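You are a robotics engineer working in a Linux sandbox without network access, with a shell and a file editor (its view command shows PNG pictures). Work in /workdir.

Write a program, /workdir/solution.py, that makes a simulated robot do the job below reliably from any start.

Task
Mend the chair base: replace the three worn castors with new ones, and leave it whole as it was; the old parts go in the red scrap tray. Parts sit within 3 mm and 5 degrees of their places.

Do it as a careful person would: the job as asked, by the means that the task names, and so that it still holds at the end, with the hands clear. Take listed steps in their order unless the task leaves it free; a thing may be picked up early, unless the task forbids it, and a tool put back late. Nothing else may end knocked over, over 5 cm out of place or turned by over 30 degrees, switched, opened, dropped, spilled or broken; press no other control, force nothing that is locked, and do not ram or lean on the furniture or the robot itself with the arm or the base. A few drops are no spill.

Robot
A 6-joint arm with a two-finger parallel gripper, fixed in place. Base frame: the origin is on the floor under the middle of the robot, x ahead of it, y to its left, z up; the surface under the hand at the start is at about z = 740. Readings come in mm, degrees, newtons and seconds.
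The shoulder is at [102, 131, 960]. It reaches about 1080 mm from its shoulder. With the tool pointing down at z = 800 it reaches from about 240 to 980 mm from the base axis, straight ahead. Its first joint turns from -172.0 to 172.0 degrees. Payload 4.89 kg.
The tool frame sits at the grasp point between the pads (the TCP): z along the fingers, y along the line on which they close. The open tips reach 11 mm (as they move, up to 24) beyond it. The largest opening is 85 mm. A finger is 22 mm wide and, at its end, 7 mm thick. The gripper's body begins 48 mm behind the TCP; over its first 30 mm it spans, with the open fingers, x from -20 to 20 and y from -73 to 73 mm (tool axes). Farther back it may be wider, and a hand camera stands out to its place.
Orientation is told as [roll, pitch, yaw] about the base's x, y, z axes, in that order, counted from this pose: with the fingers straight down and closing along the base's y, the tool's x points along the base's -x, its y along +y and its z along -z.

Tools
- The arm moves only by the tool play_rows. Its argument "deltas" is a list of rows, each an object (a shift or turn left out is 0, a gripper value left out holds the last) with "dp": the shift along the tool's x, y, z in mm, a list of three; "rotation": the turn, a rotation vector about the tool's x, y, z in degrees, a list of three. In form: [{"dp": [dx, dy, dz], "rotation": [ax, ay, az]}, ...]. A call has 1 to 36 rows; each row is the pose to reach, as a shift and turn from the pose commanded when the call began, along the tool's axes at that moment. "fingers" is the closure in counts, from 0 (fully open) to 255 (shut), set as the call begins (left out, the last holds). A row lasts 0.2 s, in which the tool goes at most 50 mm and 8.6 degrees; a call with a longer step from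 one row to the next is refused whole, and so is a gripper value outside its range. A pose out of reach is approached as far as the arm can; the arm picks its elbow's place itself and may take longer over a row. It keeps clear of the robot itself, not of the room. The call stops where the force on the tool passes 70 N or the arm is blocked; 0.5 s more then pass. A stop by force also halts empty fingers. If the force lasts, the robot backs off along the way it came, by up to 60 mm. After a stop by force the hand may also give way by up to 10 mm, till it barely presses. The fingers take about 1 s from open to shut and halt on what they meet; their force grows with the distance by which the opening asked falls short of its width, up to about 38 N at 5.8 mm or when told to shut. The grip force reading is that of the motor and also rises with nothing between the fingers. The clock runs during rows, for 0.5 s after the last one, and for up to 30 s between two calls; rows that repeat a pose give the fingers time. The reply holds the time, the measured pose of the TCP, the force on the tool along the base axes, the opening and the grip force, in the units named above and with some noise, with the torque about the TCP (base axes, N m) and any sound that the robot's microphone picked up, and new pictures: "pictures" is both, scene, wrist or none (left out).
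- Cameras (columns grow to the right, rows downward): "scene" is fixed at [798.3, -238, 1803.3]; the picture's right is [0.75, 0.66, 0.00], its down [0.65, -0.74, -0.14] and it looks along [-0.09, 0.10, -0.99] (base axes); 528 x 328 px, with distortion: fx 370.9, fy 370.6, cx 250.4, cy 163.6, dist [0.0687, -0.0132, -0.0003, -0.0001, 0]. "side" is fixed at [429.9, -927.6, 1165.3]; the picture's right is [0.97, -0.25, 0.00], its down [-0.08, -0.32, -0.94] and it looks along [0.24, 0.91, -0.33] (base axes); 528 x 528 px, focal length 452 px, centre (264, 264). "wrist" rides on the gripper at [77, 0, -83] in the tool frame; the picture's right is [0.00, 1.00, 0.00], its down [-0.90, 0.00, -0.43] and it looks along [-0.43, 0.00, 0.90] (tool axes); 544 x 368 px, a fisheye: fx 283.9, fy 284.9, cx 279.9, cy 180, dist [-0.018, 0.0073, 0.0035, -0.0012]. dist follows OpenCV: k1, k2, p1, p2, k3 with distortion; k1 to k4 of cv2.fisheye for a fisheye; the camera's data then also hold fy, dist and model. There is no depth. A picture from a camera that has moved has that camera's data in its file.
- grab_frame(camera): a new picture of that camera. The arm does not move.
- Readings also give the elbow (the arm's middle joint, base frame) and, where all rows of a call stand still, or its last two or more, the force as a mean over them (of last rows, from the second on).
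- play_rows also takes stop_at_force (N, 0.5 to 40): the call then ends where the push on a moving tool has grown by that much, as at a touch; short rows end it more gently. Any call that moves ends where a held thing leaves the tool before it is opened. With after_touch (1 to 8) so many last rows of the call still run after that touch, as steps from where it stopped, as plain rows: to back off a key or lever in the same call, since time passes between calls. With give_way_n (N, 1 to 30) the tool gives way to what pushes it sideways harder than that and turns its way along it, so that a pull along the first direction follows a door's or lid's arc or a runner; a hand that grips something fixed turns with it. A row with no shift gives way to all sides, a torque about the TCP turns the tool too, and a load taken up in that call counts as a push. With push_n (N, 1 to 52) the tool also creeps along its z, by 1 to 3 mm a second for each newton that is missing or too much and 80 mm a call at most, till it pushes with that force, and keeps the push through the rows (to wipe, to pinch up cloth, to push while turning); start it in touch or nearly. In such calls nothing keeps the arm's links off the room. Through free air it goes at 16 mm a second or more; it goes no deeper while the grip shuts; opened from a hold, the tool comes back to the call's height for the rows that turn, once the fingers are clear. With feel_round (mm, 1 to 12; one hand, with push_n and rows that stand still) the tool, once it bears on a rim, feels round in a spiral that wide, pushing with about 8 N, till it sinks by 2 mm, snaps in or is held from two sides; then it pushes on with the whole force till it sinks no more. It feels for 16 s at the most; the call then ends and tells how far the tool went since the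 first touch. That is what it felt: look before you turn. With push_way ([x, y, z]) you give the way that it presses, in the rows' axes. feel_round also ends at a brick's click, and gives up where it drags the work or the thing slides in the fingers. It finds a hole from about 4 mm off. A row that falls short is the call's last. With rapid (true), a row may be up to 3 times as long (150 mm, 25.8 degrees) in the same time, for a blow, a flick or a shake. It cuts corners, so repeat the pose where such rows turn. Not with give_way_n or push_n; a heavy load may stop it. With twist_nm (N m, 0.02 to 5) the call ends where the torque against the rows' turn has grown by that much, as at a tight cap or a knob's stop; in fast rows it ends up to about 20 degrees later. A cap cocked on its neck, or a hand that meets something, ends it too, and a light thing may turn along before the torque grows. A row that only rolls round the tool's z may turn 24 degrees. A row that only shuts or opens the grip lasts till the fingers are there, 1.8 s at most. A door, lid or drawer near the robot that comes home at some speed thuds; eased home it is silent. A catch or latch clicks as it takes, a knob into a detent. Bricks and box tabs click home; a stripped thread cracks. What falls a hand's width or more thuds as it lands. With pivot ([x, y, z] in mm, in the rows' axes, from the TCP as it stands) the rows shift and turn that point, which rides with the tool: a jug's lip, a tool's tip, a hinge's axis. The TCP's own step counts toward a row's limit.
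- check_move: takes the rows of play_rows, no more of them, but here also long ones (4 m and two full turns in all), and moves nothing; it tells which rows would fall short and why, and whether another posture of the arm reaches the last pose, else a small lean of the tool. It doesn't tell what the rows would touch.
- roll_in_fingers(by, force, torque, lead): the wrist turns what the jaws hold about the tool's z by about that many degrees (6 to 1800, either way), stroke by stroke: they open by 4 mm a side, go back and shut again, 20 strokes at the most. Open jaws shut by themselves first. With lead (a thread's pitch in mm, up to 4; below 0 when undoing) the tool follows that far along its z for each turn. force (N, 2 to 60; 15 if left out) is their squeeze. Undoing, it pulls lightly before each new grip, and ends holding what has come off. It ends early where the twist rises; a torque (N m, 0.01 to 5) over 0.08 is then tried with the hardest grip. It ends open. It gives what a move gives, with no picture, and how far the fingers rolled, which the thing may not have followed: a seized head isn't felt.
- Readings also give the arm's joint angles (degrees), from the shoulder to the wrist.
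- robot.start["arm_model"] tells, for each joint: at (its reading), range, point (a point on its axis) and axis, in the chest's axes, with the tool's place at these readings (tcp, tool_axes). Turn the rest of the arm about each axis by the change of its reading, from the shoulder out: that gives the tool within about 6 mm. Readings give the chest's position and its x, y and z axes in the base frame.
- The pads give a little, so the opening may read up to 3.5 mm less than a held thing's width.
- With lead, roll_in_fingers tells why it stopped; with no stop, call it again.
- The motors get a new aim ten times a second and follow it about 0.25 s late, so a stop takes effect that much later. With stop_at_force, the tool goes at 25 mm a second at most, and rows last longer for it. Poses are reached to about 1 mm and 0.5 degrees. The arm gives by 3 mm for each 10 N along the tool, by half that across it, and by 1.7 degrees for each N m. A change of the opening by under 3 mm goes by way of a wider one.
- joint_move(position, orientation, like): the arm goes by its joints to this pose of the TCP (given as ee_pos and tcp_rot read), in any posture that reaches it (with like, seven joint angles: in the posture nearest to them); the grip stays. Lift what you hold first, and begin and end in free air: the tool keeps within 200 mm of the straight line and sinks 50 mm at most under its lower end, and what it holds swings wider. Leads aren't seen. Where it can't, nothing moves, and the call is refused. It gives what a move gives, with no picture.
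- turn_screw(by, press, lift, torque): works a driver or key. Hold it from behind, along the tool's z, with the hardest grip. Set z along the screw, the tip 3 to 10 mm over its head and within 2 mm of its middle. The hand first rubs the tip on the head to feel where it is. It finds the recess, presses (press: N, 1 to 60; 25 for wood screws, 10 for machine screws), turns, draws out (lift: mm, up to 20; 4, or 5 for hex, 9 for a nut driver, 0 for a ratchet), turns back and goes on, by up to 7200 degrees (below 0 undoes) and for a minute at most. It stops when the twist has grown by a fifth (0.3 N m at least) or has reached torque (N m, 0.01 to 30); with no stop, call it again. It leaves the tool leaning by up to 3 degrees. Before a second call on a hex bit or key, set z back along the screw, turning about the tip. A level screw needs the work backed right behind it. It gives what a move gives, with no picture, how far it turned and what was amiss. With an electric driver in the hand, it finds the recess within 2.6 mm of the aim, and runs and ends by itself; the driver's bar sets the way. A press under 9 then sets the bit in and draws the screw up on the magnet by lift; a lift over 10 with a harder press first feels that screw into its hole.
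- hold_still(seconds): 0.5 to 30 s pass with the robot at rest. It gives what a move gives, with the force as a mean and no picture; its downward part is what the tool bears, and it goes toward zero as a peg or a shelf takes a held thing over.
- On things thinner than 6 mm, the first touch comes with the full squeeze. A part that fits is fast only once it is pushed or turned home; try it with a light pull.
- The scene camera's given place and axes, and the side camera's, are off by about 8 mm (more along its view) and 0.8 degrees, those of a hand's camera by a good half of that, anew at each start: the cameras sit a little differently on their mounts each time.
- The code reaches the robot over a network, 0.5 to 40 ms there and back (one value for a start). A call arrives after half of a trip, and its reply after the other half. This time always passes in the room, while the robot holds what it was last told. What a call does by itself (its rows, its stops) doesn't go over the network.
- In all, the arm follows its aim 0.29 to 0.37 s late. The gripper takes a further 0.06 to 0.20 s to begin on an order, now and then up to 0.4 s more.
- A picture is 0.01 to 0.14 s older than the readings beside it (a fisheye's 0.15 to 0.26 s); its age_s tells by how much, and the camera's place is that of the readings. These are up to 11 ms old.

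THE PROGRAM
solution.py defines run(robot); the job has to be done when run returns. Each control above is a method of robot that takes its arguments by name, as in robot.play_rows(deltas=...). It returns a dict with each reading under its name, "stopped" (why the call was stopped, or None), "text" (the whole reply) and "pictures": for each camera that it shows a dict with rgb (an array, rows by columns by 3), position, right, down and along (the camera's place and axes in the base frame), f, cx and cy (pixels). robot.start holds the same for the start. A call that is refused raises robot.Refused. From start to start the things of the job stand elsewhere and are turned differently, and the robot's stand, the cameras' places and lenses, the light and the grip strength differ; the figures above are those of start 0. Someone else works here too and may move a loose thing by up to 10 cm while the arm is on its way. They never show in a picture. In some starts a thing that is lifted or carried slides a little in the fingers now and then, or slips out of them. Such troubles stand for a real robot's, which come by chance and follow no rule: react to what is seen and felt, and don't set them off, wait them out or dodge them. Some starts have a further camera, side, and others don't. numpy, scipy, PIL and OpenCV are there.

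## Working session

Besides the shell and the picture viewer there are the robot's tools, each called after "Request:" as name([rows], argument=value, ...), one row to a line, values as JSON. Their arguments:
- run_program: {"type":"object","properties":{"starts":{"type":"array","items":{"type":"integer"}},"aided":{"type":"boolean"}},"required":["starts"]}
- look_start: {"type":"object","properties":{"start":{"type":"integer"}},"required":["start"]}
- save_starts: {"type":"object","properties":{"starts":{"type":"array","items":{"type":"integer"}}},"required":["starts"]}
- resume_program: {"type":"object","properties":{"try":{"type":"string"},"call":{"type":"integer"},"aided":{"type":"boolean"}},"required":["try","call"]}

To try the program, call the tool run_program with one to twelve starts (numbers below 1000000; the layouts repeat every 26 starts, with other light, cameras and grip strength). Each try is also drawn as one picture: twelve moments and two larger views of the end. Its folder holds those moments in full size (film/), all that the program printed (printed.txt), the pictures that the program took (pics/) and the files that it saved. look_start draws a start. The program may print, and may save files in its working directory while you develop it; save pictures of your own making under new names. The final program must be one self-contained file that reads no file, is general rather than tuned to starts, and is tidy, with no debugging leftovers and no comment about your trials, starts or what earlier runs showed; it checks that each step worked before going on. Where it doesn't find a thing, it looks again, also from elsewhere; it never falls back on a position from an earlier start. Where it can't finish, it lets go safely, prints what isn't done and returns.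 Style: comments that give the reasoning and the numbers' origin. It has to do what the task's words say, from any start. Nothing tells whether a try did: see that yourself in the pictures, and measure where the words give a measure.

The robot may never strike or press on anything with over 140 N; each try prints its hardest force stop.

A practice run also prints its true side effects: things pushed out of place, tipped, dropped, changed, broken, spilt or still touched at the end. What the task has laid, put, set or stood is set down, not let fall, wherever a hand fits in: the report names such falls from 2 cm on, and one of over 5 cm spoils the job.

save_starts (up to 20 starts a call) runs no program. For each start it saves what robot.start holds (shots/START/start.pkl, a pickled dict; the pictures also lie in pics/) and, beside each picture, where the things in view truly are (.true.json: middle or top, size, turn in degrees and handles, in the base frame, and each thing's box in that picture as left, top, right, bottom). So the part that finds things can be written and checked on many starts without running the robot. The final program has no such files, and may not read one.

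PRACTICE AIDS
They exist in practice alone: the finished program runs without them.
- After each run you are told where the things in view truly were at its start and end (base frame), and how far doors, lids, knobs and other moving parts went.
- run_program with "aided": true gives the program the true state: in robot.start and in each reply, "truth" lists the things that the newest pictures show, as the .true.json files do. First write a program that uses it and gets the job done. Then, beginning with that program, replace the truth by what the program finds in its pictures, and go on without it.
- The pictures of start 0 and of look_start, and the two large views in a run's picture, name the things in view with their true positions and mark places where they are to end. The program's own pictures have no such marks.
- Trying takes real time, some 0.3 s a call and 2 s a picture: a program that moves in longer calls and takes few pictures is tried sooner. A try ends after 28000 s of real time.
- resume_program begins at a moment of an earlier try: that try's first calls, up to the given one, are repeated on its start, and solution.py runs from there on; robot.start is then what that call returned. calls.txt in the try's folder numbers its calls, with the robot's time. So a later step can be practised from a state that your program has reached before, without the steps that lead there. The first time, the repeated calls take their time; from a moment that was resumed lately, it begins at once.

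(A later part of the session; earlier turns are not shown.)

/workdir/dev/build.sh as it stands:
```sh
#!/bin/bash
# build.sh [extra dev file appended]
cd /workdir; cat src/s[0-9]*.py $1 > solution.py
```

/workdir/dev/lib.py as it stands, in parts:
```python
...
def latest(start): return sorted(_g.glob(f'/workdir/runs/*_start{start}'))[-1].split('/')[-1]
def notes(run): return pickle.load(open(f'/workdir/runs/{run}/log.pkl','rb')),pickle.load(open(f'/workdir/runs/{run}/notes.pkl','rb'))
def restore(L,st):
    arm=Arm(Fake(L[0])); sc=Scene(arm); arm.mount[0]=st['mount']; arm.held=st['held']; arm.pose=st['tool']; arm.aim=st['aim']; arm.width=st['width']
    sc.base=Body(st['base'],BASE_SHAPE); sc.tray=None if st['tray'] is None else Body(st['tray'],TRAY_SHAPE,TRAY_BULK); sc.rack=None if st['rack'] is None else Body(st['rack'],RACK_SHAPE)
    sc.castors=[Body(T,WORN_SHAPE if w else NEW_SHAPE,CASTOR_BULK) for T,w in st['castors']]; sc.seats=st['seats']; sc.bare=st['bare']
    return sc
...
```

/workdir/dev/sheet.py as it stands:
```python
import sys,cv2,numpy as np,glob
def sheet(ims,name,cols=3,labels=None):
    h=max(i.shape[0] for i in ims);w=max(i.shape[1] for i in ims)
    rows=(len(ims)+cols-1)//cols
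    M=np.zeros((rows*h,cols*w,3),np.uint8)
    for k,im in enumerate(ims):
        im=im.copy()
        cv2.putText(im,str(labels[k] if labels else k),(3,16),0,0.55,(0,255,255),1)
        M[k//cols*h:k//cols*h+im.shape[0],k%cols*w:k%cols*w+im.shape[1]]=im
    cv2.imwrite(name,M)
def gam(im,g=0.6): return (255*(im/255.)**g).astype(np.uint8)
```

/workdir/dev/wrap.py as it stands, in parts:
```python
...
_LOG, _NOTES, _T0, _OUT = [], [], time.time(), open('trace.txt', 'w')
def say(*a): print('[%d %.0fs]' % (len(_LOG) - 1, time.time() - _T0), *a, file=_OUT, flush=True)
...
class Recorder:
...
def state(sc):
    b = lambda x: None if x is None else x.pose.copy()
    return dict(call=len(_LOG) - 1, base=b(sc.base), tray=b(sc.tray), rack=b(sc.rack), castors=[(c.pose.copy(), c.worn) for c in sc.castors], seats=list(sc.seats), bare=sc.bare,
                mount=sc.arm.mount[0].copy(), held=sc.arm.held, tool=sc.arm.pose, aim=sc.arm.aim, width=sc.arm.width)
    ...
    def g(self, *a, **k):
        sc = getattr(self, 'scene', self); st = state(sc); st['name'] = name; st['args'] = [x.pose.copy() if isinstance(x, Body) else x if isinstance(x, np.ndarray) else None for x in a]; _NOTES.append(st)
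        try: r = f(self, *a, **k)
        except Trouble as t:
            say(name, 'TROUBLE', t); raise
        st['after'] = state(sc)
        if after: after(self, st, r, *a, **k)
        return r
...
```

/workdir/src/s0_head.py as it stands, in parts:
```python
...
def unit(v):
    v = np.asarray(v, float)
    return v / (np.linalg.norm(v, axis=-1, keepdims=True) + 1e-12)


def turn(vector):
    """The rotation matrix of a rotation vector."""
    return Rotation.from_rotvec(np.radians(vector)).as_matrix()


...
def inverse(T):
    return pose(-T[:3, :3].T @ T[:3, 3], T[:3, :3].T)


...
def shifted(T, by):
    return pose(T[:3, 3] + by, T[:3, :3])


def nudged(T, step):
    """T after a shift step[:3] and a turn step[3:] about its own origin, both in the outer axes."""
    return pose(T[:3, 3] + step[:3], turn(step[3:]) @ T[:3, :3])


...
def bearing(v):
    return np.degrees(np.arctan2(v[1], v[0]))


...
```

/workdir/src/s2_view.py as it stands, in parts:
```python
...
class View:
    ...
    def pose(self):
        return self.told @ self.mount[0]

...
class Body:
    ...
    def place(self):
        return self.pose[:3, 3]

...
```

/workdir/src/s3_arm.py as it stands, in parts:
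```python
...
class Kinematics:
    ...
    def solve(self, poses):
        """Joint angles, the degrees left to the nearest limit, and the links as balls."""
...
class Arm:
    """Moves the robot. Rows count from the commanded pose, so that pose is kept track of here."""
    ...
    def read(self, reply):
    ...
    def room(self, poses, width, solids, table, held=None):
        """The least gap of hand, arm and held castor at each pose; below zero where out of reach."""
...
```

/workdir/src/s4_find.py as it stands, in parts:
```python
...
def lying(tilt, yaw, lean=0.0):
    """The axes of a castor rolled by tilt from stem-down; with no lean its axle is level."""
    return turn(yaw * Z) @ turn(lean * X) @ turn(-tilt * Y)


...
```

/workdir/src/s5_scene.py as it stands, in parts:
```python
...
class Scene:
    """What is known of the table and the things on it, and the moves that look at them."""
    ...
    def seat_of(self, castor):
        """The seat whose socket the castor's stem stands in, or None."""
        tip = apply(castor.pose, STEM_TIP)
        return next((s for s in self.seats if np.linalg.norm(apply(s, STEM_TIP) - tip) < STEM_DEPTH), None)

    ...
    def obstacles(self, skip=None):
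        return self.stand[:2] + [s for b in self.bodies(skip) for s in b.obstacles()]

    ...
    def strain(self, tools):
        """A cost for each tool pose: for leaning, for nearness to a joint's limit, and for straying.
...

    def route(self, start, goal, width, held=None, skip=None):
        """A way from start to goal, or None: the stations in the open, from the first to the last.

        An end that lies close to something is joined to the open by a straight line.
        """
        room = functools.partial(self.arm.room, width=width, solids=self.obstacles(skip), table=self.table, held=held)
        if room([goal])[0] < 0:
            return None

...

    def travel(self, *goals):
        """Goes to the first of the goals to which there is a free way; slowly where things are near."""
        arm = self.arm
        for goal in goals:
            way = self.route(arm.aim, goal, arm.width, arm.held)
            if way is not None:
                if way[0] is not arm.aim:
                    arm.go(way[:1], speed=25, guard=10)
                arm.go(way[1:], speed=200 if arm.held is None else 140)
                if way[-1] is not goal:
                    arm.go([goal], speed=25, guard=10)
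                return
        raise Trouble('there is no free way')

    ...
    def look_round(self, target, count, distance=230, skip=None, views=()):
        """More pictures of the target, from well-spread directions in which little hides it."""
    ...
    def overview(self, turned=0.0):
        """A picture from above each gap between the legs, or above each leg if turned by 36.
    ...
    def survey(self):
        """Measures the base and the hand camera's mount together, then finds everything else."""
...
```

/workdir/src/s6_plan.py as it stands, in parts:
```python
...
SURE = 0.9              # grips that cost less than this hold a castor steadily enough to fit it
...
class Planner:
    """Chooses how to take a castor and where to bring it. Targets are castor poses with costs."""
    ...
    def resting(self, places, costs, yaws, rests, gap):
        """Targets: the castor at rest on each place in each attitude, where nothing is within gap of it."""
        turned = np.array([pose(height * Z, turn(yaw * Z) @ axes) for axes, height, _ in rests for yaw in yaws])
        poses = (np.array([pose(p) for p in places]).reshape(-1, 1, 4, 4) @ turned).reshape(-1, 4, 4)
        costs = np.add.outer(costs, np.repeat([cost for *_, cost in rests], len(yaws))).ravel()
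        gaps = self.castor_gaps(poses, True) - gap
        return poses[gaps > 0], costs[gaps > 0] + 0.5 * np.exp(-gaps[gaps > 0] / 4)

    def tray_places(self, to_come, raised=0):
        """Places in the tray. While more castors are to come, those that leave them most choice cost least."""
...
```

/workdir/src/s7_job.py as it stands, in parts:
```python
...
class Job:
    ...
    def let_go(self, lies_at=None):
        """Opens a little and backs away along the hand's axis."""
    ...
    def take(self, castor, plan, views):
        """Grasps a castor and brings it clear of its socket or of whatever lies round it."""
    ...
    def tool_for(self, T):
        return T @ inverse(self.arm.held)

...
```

View /workdir/dev/a.png

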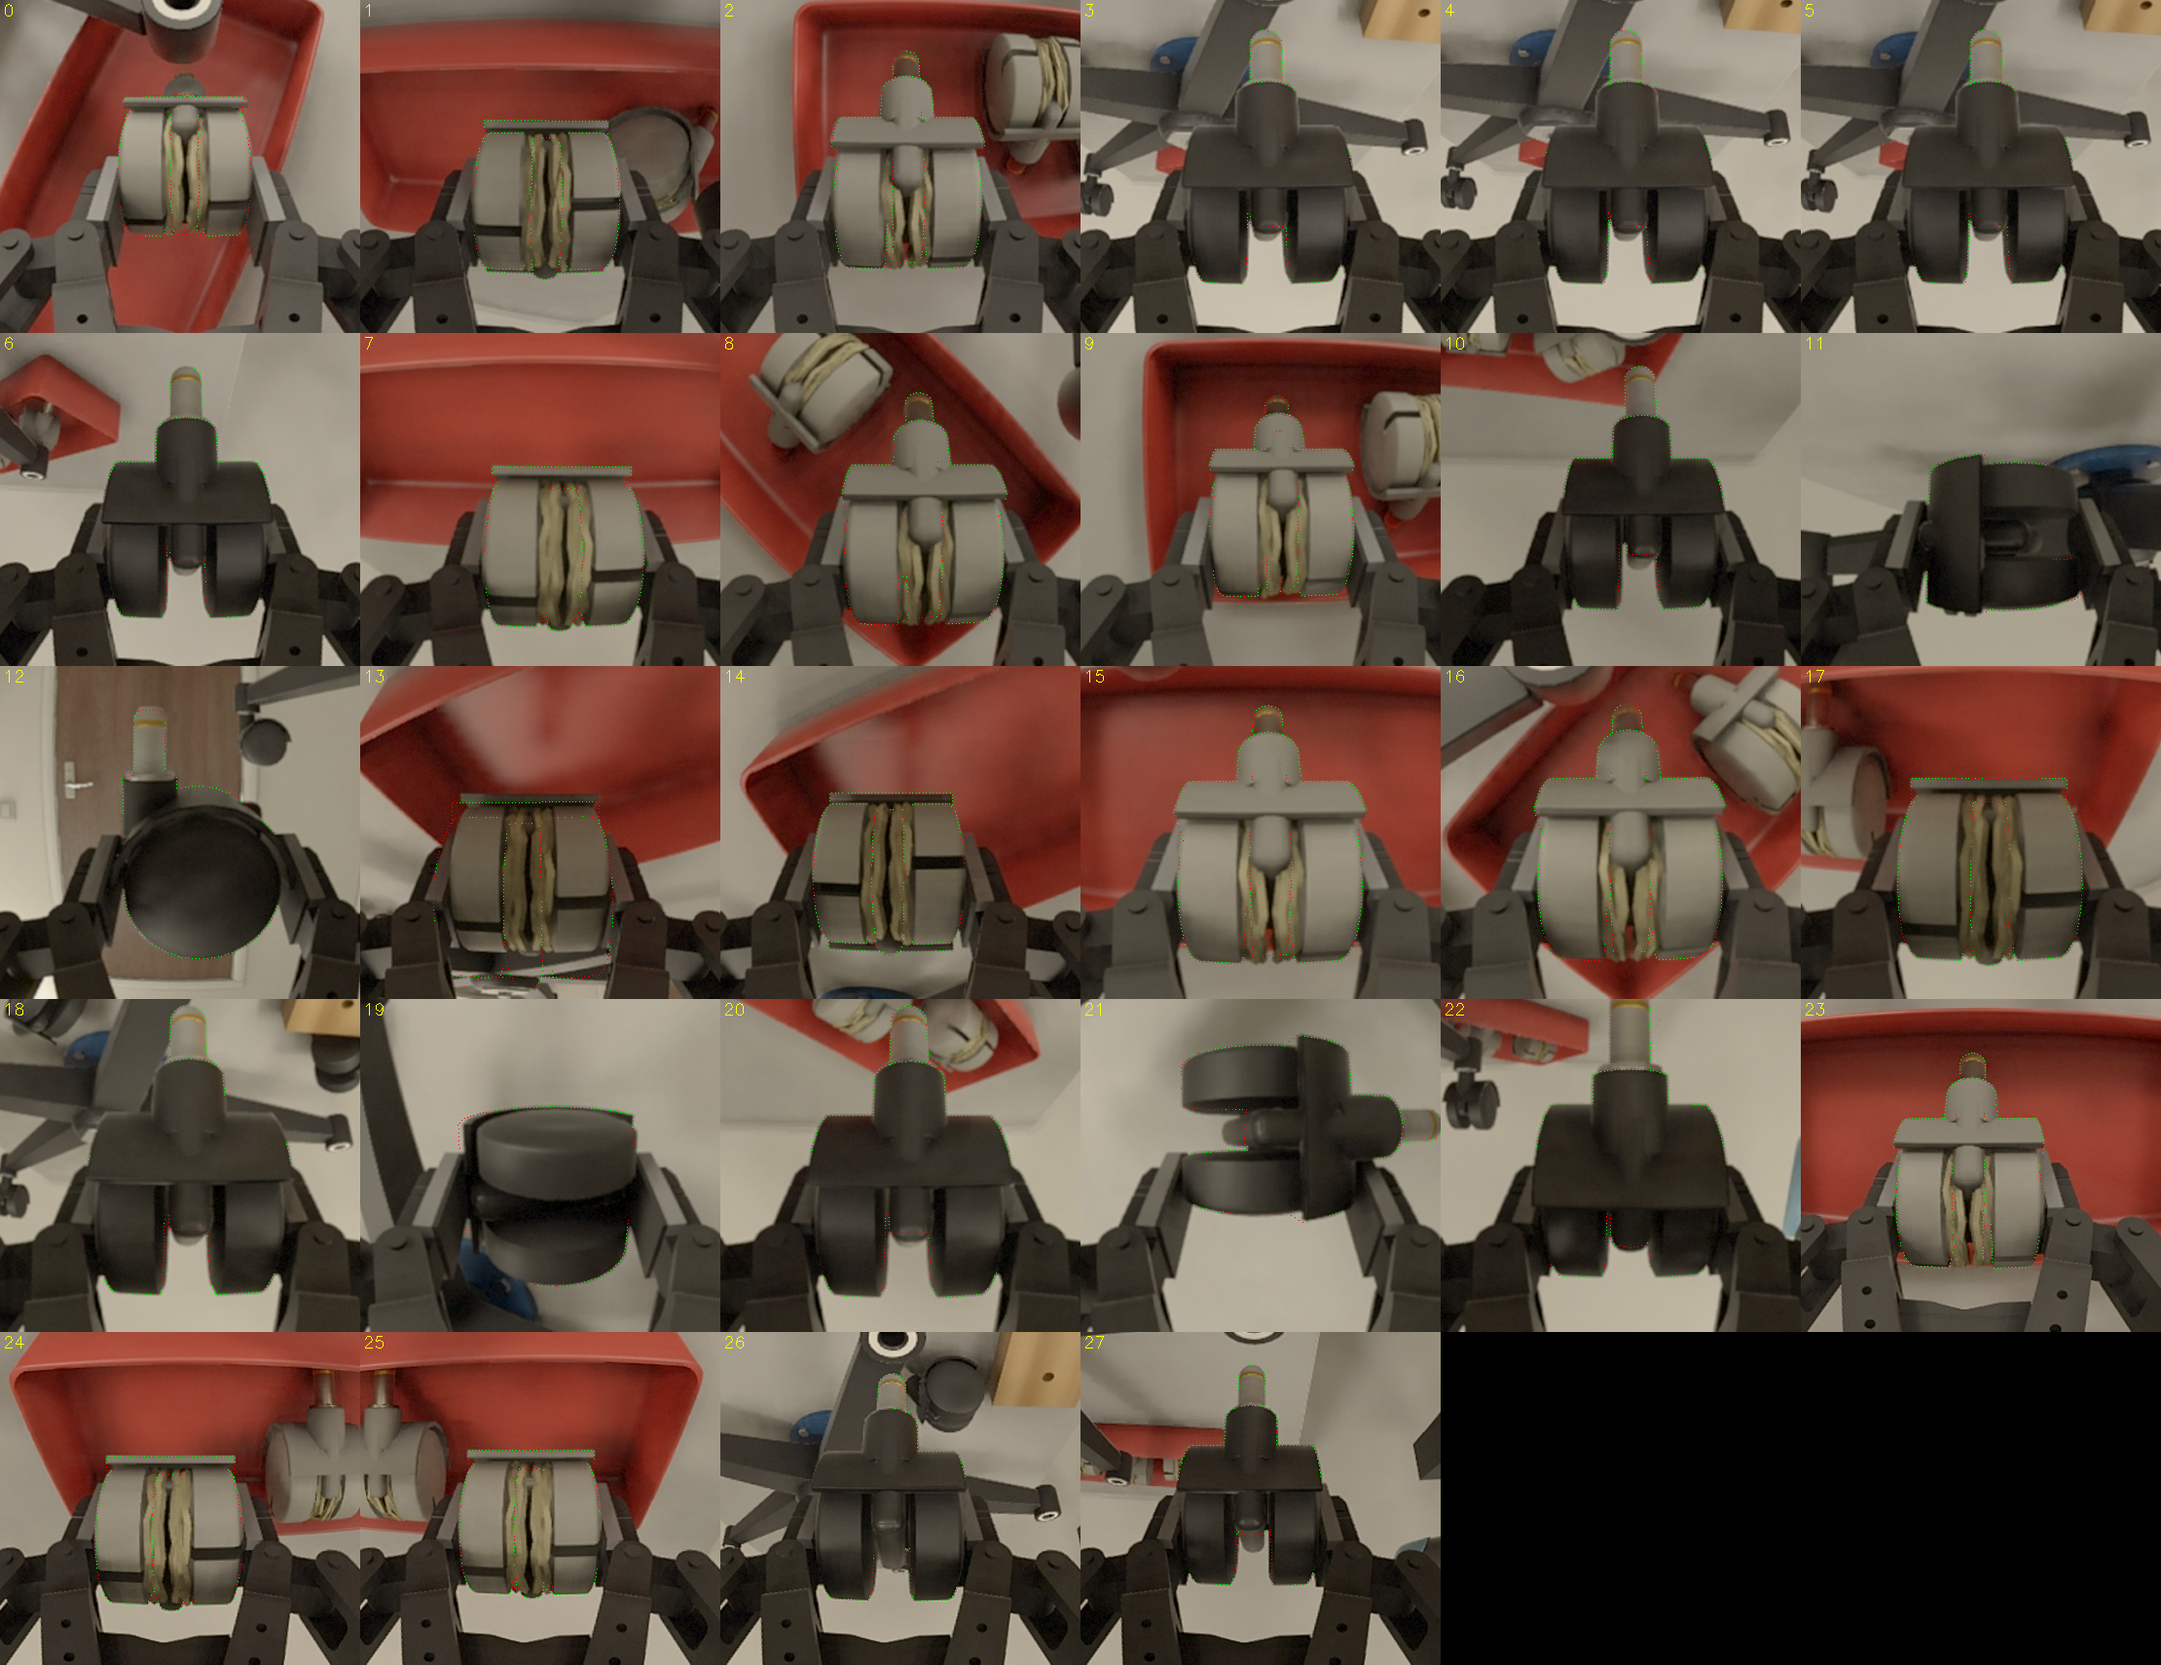

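```bash
cd /workdir/dev && python - <<'E'
from lib import *
L,N=notes(latest(4)); st=N[-1]; print(st['name']); sc=restore(L,st); seat=st['args'][0]
goal=shifted(seat,50*Z)@inverse(sc.arm.held); start=sc.arm.aim
print(start,goal,sc.room([start,goal]),sc.arm.kinematics.solve(np.array([start,goal]))[:2],sc.strain(np.array([start,goal])))
for T in (start,goal):
  for way in (Z, -T[:3, 2], unit(Z - T[:3, 2])): print(sc.room([shifted(T, far * way) for far in range(0, 161, 8)]).round())
print([ (c.place.round()) for c in sc.castors])
E
grep "plan \[" ../runs/012_start4/trace.txt
```

```text
insert
[[  -0.93    0.28   -0.24  639.76]
 [   0.19    0.92    0.34 -470.69]
 [   0.32    0.27   -0.91  845.71]
 [   0.      0.      0.      1.  ]] [[  0.01   1.     0.   580.72]
 [  0.5   -0.01   0.87  -6.31]
 [  0.87  -0.    -0.5  940.77]
 [  0.     0.     0.     1.  ]] [11.38 30.  ] (array([[-50.09,  57.72,  44.  ,  77.03,  88.  , -36.3 ],
       [-36.35,  21.2 , 103.42,  79.15,  45.63,  34.77]]), array([30.  , 31.63])) [0.1  0.59]
[11. 10.  9.  5.  4.  4.  3.  2.  2.  4.  5.  6.  7.  8. 13. 18. 23. 30. 30. 30. 30.]
[ 11.  12.  13.  11.  13.  14.  15.  17.  19.  21.  25. -30. -30. -30. -30. -30. -30. -30. -30. -30. -30.]
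[ 11.  11.  10.   8.   8.   9.  10.  11.  10.  13.  15.  17.  20.  21. -30. -30. -30. -30. -30. -30. -30.]
[30. 30. 30. 30. 30. 30. 30. 30. 30. 30. 30. 30. 30. 30. 30. 30. 30. 30. 30. 30. 30.]
[30. 30. 30. 30. 30. 30. 30. 30. 30. 30. 30. 30. 30. 30. 30. 30. 30. 30. 30. 30. 30.]
[30. 30. 30. 30. 30. 30. 30. 30. 30. 30. 30. 30. 30. 30. 30. 30. 30. 30. 30. 30. 30.]
[array([849., -75., 880.]), array([ 849., -357.,  879.]), array([613., 118., 779.]), array([685.,  76., 783.]), array([534.,  97., 780.]), array([ 581., -444.,  880.]), array([ 415., -216.,  880.])]
[84 270s] plan [ 534.1 -348.4  775.4] c0.5 g0.1 w46/66 lean 16>40 out1 tilt>0
[84 270s] plan [ 632.9 -464.3  774.8] c0.6 g0.1 w46/66 lean 19>50 out1 tilt>0
[84 271s] plan [ 552.4 -553.5  774.2] c0.3 g0.0 w46/66 lean 2>40 out1 tilt>0
[89 282s] plan [ 552.3 -553.2  774.9] c0.3 g0.0 w46/66 lean 12>30 out1 tilt>0
[109 336s] plan [ 534.1 -348.4  775.4] c0.5 g0.1 w46/66 lean 16>40 out1 tilt>0
[109 338s] plan [ 632.9 -464.3  774.8] c3.3 g0.7 w46/66 lean 25>60 out1 tilt>0
[114 348s] plan [ 534.  -348.3  775.4] c0.5 g0.1 w46/66 lean 16>40 out1 tilt>0
[134 402s] plan [ 632.9 -464.3  774.8] c3.3 g0.7 w46/66 lean 25>60 out1 tilt>0
[139 415s] plan [ 632.9 -464.3  775.7] c3.4 g0.7 w46/66 lean 25>60 out1 tilt>0
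```

```bash
cd /workdir && python - <<'E'
p='src/s5_scene.py'; s=open(p).read()
a=s.index("    def route(self"); b=s.index("    def travel(self")
s=s[:a]+'''    def route(self, start, goal, width, held=None, skip=None, clearances=(18, 11)):
        """A way from start to goal, or None: the stations in the open, from the first to the last.

        An end that lies close to something is joined to the open by a straight line.
        """
        room = functools.partial(self.arm.room, width=width, solids=self.obstacles(skip), table=self.table, held=held)
        if room([goal])[0] < 0:
            return None

        def exits(T):
            gap = room([T])[0]
            if gap > 20:
                return [T]
            found = []
            for way in (Z, -T[:3, 2], unit(Z - T[:3, 2])):
                line = [shifted(T, far * way) for far in range(8, 161, 8)]
                gaps = room(line)
                gaps = gaps[np.minimum.accumulate(gaps) > min(gap - 1.5, 4)]
                if len(gaps):
                    end = np.minimum(gaps, 21).argmax()
                    found.append((min(gaps[end], 21) + gaps[:end + 1].min() / 10, line[end]))
            return [T for _, T in sorted(found, key=lambda pair: -pair[0])] + [T]

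        def free(way, clear):
            path = self.arm.kinematics.path(way)
            # Loose things may have been moved, so away from its ends the way stays above them all.
            floor = np.min([T[2, 3] - 1 + 0.5 * np.linalg.norm(path[:, :2, 3] - T[:2, 3], axis=1)
                            for T in (way[0], way[-1])], axis=0)
            return (path[:, 2, 3] >= np.minimum(floor, self.table + 118)).all() and room(path).min() > clear

        def over(a, b):
            low, high = sorted((a[2, 3], b[2, 3]))
            yield [a, b]
            for height in sorted([high, *(h for h in self.table + np.arange(120, 400, 30) if h > low + 10)]):
                yield [a] + [shifted(T, max(height - T[2, 3], 0) * Z) for T in (a, b)] + [b]

        def inwards(ends, clear):
            hub = self.base.place if self.base else goal[:3, 3]
            inward = unit((self.arm.kinematics.base - hub) * (1, 1, 0))
            middle = pose(hub * (1, 1, 0) + 60 * inward + (self.table + 260) * Z,
                          turn(bearing(-inward) * Z) @ Arm.DOWN)
            steps = np.random.default_rng(0).uniform((-70, -70, 0, -15, -15, 0), (70, 70, 110, 15, 15, 0), (40, 6))
            ways = ([T, nudged(T, step), middle] for step in [np.zeros(6), *steps] for T in ends)
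            return next((way for way in ways if free(way, clear)), None)

        starts, goals = exits(start), exits(goal)
        for clear in clearances:
            firsts, lasts = ([T for T, gap in zip(ends, room(ends)) if gap > clear] for ends in (starts, goals))
            for a, b in itertools.product(firsts[:2], lasts[:2]):
                for way in over(a, b):
                    if free(way, clear):
                        return way
            # At the end of its reach the arm cannot rise, so there the way leads in over the base first.
            there = lasts and inwards(firsts, clear)
            back = there and inwards(lasts, clear)
            if back:
                return there + back[1::-1]
        return None

'''+s[b:]
s=s.replace("way = self.route(arm.aim, goal, arm.width, arm.held)\n","way = self.route(arm.aim, goal, arm.width, arm.held, clearances=(18, 11, 6))\n")
open(p,'w').write(s)
E
cd dev; python - <<'E'
from lib import *
L,N=notes(latest(4)); st=N[-1]; sc=restore(L,st); seat=st['args'][0]
goal=shifted(seat,50*Z)@inverse(sc.arm.held); start=sc.arm.aim; t=time.time()
w=sc.route(start,goal,sc.arm.width,sc.arm.held); print(np.array(w)[:,:3,3],time.time()-t, sc.room(sc.arm.kinematics.path(w)).round())
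E
```

```text
[[ 657.11 -495.36  911.09]
 [ 655.13 -440.83 1013.84]
 [ 599.27 -212.02 1000.27]
 [ 580.72   -6.31  940.77]
 [ 580.72   -6.31  940.77]] 0.2771334648132324 [21. 21. 22. 22. 22. 22. 26. 30. 30. 30. 30. 30. 30. 30. 30. 30. 30. 30. 30. 30. 30. 30. 30. 30. 30. 30. 30. 30. 30. 30. 30. 30. 30. 30. 30. 30. 30. 30. 30.
 30. 30. 30. 30. 30. 30. 30. 30. 30. 30. 30. 30. 30. 30. 30. 30.]
```

```bash
cd /workdir && cat > dev/t_drop.py <<'E'


def run(robot):
    job = Job(robot); sc, arm = job.scene, job.arm
    Scene.find_loose_ = Scene.find_loose
    sc.survey()
    rng = np.random.default_rng(int(abs(sc.base.place[0] * 7 + sc.base.place[1])))
    for n, c in enumerate([c for c in sc.castors if c.worn]):
        P = Planner(sc, c)
        if n == 0 and rng.random() < 0.6: T = P.tray_places(0, 45)
        else:
            pl = sc.bare[np.linalg.norm(sc.bare - sc.base.place, axis=1) < 300]; pl = pl[rng.permutation(len(pl))[:8]] + 75 * Z
            T = P.resting(pl, np.zeros(8), np.arange(0, 360, 45), [(lying(t, 0, l), 35, rng.random()) for t, l in ((0, 0), (42, 0), (-20, 25), (70, -30))], 10)
        plan = P.plan(T, lambda g: 0 if g.cost < SURE else np.inf)
        if plan is None: continue
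        try:
            job.take(c, plan, []); sc.travel(job.tool_for(plan.target)); job.let_go()
        except Trouble as t: say(t)
    sc.castors = [c for c in sc.castors if not c.worn or sc.seat_of(c) is not None]
    st = state(sc); st['name'] = 'dropped'; V = sc.overview(); st['after'] = state(sc); _NOTES.append(st)
    T = {tuple(t['centre']) for d in _LOG[st['call'] + 1:] for t in d.get('truth') or [] if t['name'] == 'worn castor' and 'centre' in t and 700 < t['centre'][2] < 840}
    for p in T:
        st = state(sc); st['name'] = 'close'; st['args'] = [np.array(p)]; sc.look_round(np.array(p) + rng.normal(0, 6, 3), 3); st['after'] = state(sc); _NOTES.append(st)
E
cat dev/t_drop.py dev/wrap.py > /tmp/x.py; dev/build.sh /tmp/x.py
```

```text
(no output)
```

Request:
run_program(starts=[5,6,8,9,13,14], aided=true)

```text
start 5: the program ran to its end; ended at 227 s after 97 calls; force stops 0; side effects: none; picture: runs/013_start5/film.png
truly, at the start (base frame, mm): castor middle [703.0, -437.0, 778.0], turned -84.0 degrees; castor middle [542.0, -351.0, 773.0], turned -166.0 degrees; castor middle [849.0, -208.0, 862.0], turned -90.0 degrees; castor middle [849.0, 74.0, 862.0], turned -90.0 degrees; castor middle [709.0, -343.0, 778.0], turned -81.0 degrees; worn castor middle [415.0, -67.0, 862.0], turned -90.0 degrees; worn castor middle [581.0, -295.0, 862.0], turned -90.0 degrees; worn castor middle [581.0, 161.0, 862.0], turned -90.0 degrees; scrap tray top [567.0, 259.0, 744.0], turned 69.0 degrees; red scrap tray middle [567.0, 259.0, 765.0], turned 69.0 degrees
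truly, at the end (base frame, mm): castor middle [703.0, -437.0, 778.0], turned -84.0 degrees; castor middle [542.0, -351.0, 773.0], turned -166.0 degrees; castor middle [849.0, -208.0, 862.0], turned -90.0 degrees; castor middle [849.0, 74.0, 862.0], turned -90.0 degrees; castor middle [709.0, -343.0, 778.0], turned -81.0 degrees; worn castor middle [803.0, -112.0, 762.0], turned -65.0 degrees; worn castor middle [639.0, 106.0, 773.0], turned 153.0 degrees; worn castor middle [738.0, -236.0, 762.0], turned -43.0 degrees; scrap tray top [566.0, 260.0, 744.0], turned 68.0 degrees; castor rack middle [450.0, -310.0, 754.0], turned 0.0 degrees

start 6: the program ran to its end; ended at 219 s after 82 calls; force stops 0; side effects: none; picture: runs/013_start6/film.png
truly, at the start (base frame, mm): castor middle [765.0, -390.0, 778.0], turned -119.0 degrees; castor middle [426.0, -197.0, 784.0], turned 179.0 degrees; castor middle [849.0, -158.0, 862.0], turned -90.0 degrees; castor middle [849.0, 124.0, 862.0], turned -90.0 degrees; castor middle [471.0, -77.0, 763.0], turned 109.0 degrees; worn castor middle [415.0, -17.0, 862.0], turned -90.0 degrees; worn castor middle [581.0, -245.0, 862.0], turned -90.0 degrees; worn castor middle [581.0, 211.0, 862.0], turned -90.0 degrees; scrap tray top [568.0, 264.0, 744.0], turned 44.0 degrees; red scrap tray middle [568.0, 264.0, 765.0], turned 44.0 degrees
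truly, at the end (base frame, mm): castor middle [765.0, -390.0, 778.0], turned -119.0 degrees; castor middle [426.0, -197.0, 784.0], turned 179.0 degrees; castor middle [849.0, -158.0, 862.0], turned -90.0 degrees; castor middle [849.0, 124.0, 862.0], turned -90.0 degrees; castor middle [471.0, -77.0, 763.0], turned 109.0 degrees; worn castor middle [779.0, 218.0, 762.0], turned -27.0 degrees; worn castor middle [842.0, -88.0, 778.0], turned 21.0 degrees; worn castor middle [538.0, 237.0, 766.0], turned 44.0 degrees; scrap tray top [568.0, 264.0, 744.0], turned 44.0 degrees; red scrap tray middle [568.0, 264.0, 765.0], turned 44.0 degrees

start 8: the program ran to its end; ended at 211 s after 83 calls; force stops 0; side effects: none; picture: runs/013_start8/film.png
truly, at the start (base frame, mm): castor middle [566.0, -123.0, 773.0], turned -46.0 degrees; castor middle [641.0, -497.0, 762.0], turned 174.0 degrees; castor middle [899.0, -308.0, 862.0], turned -90.0 degrees; castor middle [899.0, -26.0, 862.0], turned -90.0 degrees; castor middle [794.0, -486.0, 778.0], turned -8.0 degrees; worn castor middle [465.0, -167.0, 862.0], turned -90.0 degrees; worn castor middle [631.0, -395.0, 862.0], turned -90.0 degrees; worn castor middle [631.0, 61.0, 862.0], turned -90.0 degrees; scrap tray top [736.0, 107.0, 744.0], turned 33.0 degrees; castor rack middle [500.0, -410.0, 754.0], turned 0.0 degrees; red scrap tray middle [736.0, 107.0, 765.0], turned 33.0 degrees
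truly, at the end (base frame, mm): castor middle [566.0, -123.0, 773.0], turned -46.0 degrees; castor middle [641.0, -497.0, 762.0], turned 174.0 degrees; castor middle [899.0, -308.0, 862.0], turned -90.0 degrees; castor middle [899.0, -26.0, 862.0], turned -90.0 degrees; castor middle [794.0, -486.0, 778.0], turned -8.0 degrees; worn castor middle [763.0, 17.0, 783.0], turned -55.0 degrees; worn castor middle [891.0, -196.0, 764.0], turned -55.0 degrees; worn castor middle [736.0, 93.0, 768.0], turned 15.0 degrees; red scrap tray middle [736.0, 108.0, 765.0], turned 33.0 degrees

start 9: the program ran to its end; ended at 209 s after 88 calls; force stops 0; side effects: none; picture: runs/013_start9/film.png
truly, at the start (base frame, mm): castor middle [327.0, -303.0, 763.0], turned -136.0 degrees; castor middle [561.0, -389.0, 773.0], turned -171.0 degrees; castor middle [799.0, -308.0, 862.0], turned -90.0 degrees; castor middle [799.0, -26.0, 862.0], turned -90.0 degrees; castor middle [582.0, -451.0, 763.0], turned -24.0 degrees; worn castor middle [365.0, -167.0, 862.0], turned -90.0 degrees; worn castor middle [531.0, -395.0, 862.0], turned -90.0 degrees; worn castor middle [531.0, 61.0, 862.0], turned -90.0 degrees; scrap tray top [584.0, 125.0, 744.0], turned -35.0 degrees; castor rack middle [458.0, -423.0, 754.0], turned 21.0 degrees
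truly, at the end (base frame, mm): castor middle [327.0, -303.0, 763.0], turned -136.0 degrees; castor middle [561.0, -389.0, 773.0], turned -171.0 degrees; castor middle [799.0, -308.0, 862.0], turned -90.0 degrees; castor middle [799.0, -26.0, 862.0], turned -90.0 degrees; castor middle [582.0, -451.0, 763.0], turned -24.0 degrees; worn castor middle [849.0, -208.0, 762.0], turned -36.0 degrees; worn castor middle [675.0, -313.0, 773.0], turned 54.0 degrees; worn castor middle [656.0, 89.0, 768.0], turned -10.0 degrees; scrap tray top [584.0, 125.0, 744.0], turned -35.0 degrees; red scrap tray middle [584.0, 125.0, 765.0], turned -35.0 degrees

start 13: the program ran to its end; ended at 220 s after 83 calls; force stops 0; side effects: none; picture: runs/013_start13/film.png
truly, at the start (base frame, mm): castor middle [826.0, -183.0, 762.0], turned 135.0 degrees; castor middle [587.0, -229.0, 778.0], turned -4.0 degrees; castor middle [899.0, -308.0, 862.0], turned -90.0 degrees; castor middle [899.0, -26.0, 862.0], turned -90.0 degrees; castor middle [455.0, -457.0, 784.0], turned -129.0 degrees; worn castor middle [465.0, -167.0, 862.0], turned -90.0 degrees; worn castor middle [631.0, -395.0, 862.0], turned -90.0 degrees; worn castor middle [631.0, 61.0, 862.0], turned -90.0 degrees; scrap tray top [622.0, 131.0, 744.0], turned 90.0 degrees; castor rack middle [493.0, -428.0, 754.0], turned -1.0 degrees
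truly, at the end (base frame, mm): castor middle [826.0, -183.0, 762.0], turned 135.0 degrees; castor middle [587.0, -229.0, 778.0], turned -4.0 degrees; castor middle [899.0, -308.0, 862.0], turned -90.0 degrees; castor middle [899.0, -26.0, 862.0], turned -90.0 degrees; castor middle [455.0, -457.0, 784.0], turned -129.0 degrees; worn castor middle [729.0, 137.0, 763.0], turned 138.0 degrees; worn castor middle [566.0, -117.0, 773.0], turned -73.0 degrees; worn castor middle [643.0, 171.0, 766.0], turned 43.0 degrees; scrap tray top [622.0, 131.0, 744.0], turned 90.0 degrees; red scrap tray middle [622.0, 131.0, 765.0], turned 90.0 degrees

start 14: the program ran to its end; ended at 209 s after 78 calls; force stops 0; side effects: none; picture: runs/013_start14/film.png
truly, at the start (base frame, mm): castor middle [570.0, -446.0, 762.0], turned 71.0 degrees; castor middle [498.0, -516.0, 764.0], turned -73.0 degrees; castor middle [749.0, -358.0, 862.0], turned -90.0 degrees; castor middle [749.0, -76.0, 862.0], turned -90.0 degrees; castor middle [415.0, -302.0, 773.0], turned -33.0 degrees; worn castor middle [315.0, -217.0, 862.0], turned -90.0 degrees; worn castor middle [481.0, -445.0, 862.0], turned -90.0 degrees; worn castor middle [481.0, 11.0, 862.0], turned -90.0 degrees; scrap tray top [424.0, 28.0, 744.0], turned -136.0 degrees; red scrap tray middle [424.0, 28.0, 765.0], turned -136.0 degrees
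truly, at the end (base frame, mm): castor middle [556.0, -444.0, 762.0], turned 94.0 degrees; castor middle [498.0, -516.0, 764.0], turned -73.0 degrees; castor middle [749.0, -358.0, 862.0], turned -90.0 degrees; castor middle [749.0, -76.0, 862.0], turned -90.0 degrees; castor middle [415.0, -302.0, 773.0], turned -33.0 degrees; worn castor middle [740.0, -311.0, 763.0], turned 88.0 degrees; worn castor middle [642.0, -390.0, 763.0], turned -16.0 degrees; worn castor middle [400.0, 11.0, 766.0], turned 66.0 degrees; scrap tray top [424.0, 28.0, 744.0], turned -136.0 degrees; castor rack middle [350.0, -460.0, 754.0], turned 0.0 degrees
```

```bash
cd /workdir; for d in runs/013*; do echo == $d; grep -v -e "plan \[" -e "stop: guard | heard None" -e "heard pop" -e "let go" -e taken $d/trace.txt | cut -c1-160; done
```

```text
== runs/013_start13
[19 79s] stock: base [ 705.7 -184.4  740.2] mount [ 2.1  1.4 -6.1] tray [622.6 132.  740.2] rack [  -5.9 -287.   740.2] bare 505
[19 79s]     new [ 826.7 -183.1  762.9] yaw 134.2 tilt 42.2 lean -15.8
[19 79s]     new [ 587.1 -228.6  779.5] yaw -4.7 tilt 145.8 lean -0.0
[19 79s]     new [ 455.2 -456.3  784. ] yaw -128.4 tilt 15.9 lean 0.2
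[19 79s]     seated ['N-90.1', 'W-89.8', 'W-90.2', 'W-89.7', 'N-89.8']
[83 245s] end, robot time 219.8 pictures 25
== runs/013_start14
[19 79s] stock: base [ 555.3 -235.   740.5] mount [-4.1  0.9  2. ] tray [424.5  28.1 740.5] rack [ 350.4 -459.9  740.5] bare 596
[19 79s]     new [ 415.1 -301.7  773.8] yaw -32.9 tilt 116.7 lean 0.3
[19 79s]     new [ 570.6 -446.6  762.9] yaw 70.1 tilt 43.3 lean 16.5
[19 79s]     new [ 498.7 -516.3  765.1] yaw -72.9 tilt 71.7 lean 0.1
[19 79s]     seated ['N-89.9', 'W-90.1', 'W-90.1', 'W-90.2', 'N-89.9']
[78 234s] end, robot time 208.8 pictures 25
== runs/013_start5
[31 121s] stock: base [654.5 -84.7 740.3] mount [ 7.1 -1.4 -3.1] tray [566.2 259.2 740.3] rack [ 449.2 -307.8  740.3] bare 597
[31 121s]     new [ 709.3 -342.9  778.5] yaw -80.1 tilt 145.4 lean 0.7
[31 121s]     new [ 702.3 -437.1  779.2] yaw -84.2 tilt 145.9 lean 0.1
[31 121s]     new [ 542.  -350.3  772.8] yaw -165.0 tilt 116.8 lean 0.6
[31 121s]     seated ['N-90.0', 'W-89.6', 'W-90.2', 'W-90.1', 'N-89.9']
[97 264s] end, robot time 226.8 pictures 31
== runs/013_start6
[19 84s] stock: base [654.6 -34.7 739.8] mount [ 3.1 -0.6 -3.5] tray [567.2 263.5 739.8] rack [ 450.5 -229.8  739.8] bare 639
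[19 84s]     new [470.4 -77.4 762.5] yaw 108.5 tilt 88.8 lean 88.8
[19 84s]     new [ 765.2 -390.4  778.2] yaw -119.3 tilt 145.5 lean -0.2
[19 84s]     new [ 425.3 -197.5  783. ] yaw 178.8 tilt 17.5 lean -0.5
[19 84s]     seated ['N-89.5', 'W-89.9', 'W-90.3', 'W-89.4', 'N-89.7']
[82 248s] end, robot time 219.2 pictures 25
== runs/013_start8
[20 81s] stock: base [ 705.5 -184.7  740.4] mount [-2.5  4.1 -3.4] tray [735.9 107.8 740.4] rack [ 500.8 -408.7  740.4] bare 565
[20 81s]     new [ 566.1 -122.4  773.1] yaw -46.6 tilt 116.8 lean 0.1
[20 81s]     new [ 794.7 -486.4  779.1] yaw -8.6 tilt 146.1 lean 0.0
[20 81s]     new [ 641.6 -497.4  762.1] yaw 173.7 tilt 42.6 lean -0.2
[20 81s]     seated ['N-90.1', 'W-89.9', 'W-90.1', 'W-89.8', 'N-89.7']
[83 240s] end, robot time 211.3 pictures 25
== runs/013_start9
[25 106s] stock: base [ 604.9 -184.9  740.2] mount [-0.3 -0.4 -2. ] tray [583.6 125.3 740.2] rack [ 457.6 -422.3  740.2] bare 547
[25 106s]     new [ 327.5 -303.2  763.3] yaw -136.0 tilt 90.8 lean 89.2
[25 106s]     new [ 581.7 -449.9  764. ] yaw -26.4 tilt 91.3 lean -87.6
[25 106s]     new [ 562.  -389.7  773. ] yaw -173.4 tilt 117.5 lean -1.0
[25 106s]     seated ['N-89.6', 'W-90.2', 'W-90.0', 'W-90.0', 'N-89.6']
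[88 254s] end, robot time 209.0 pictures 28
```

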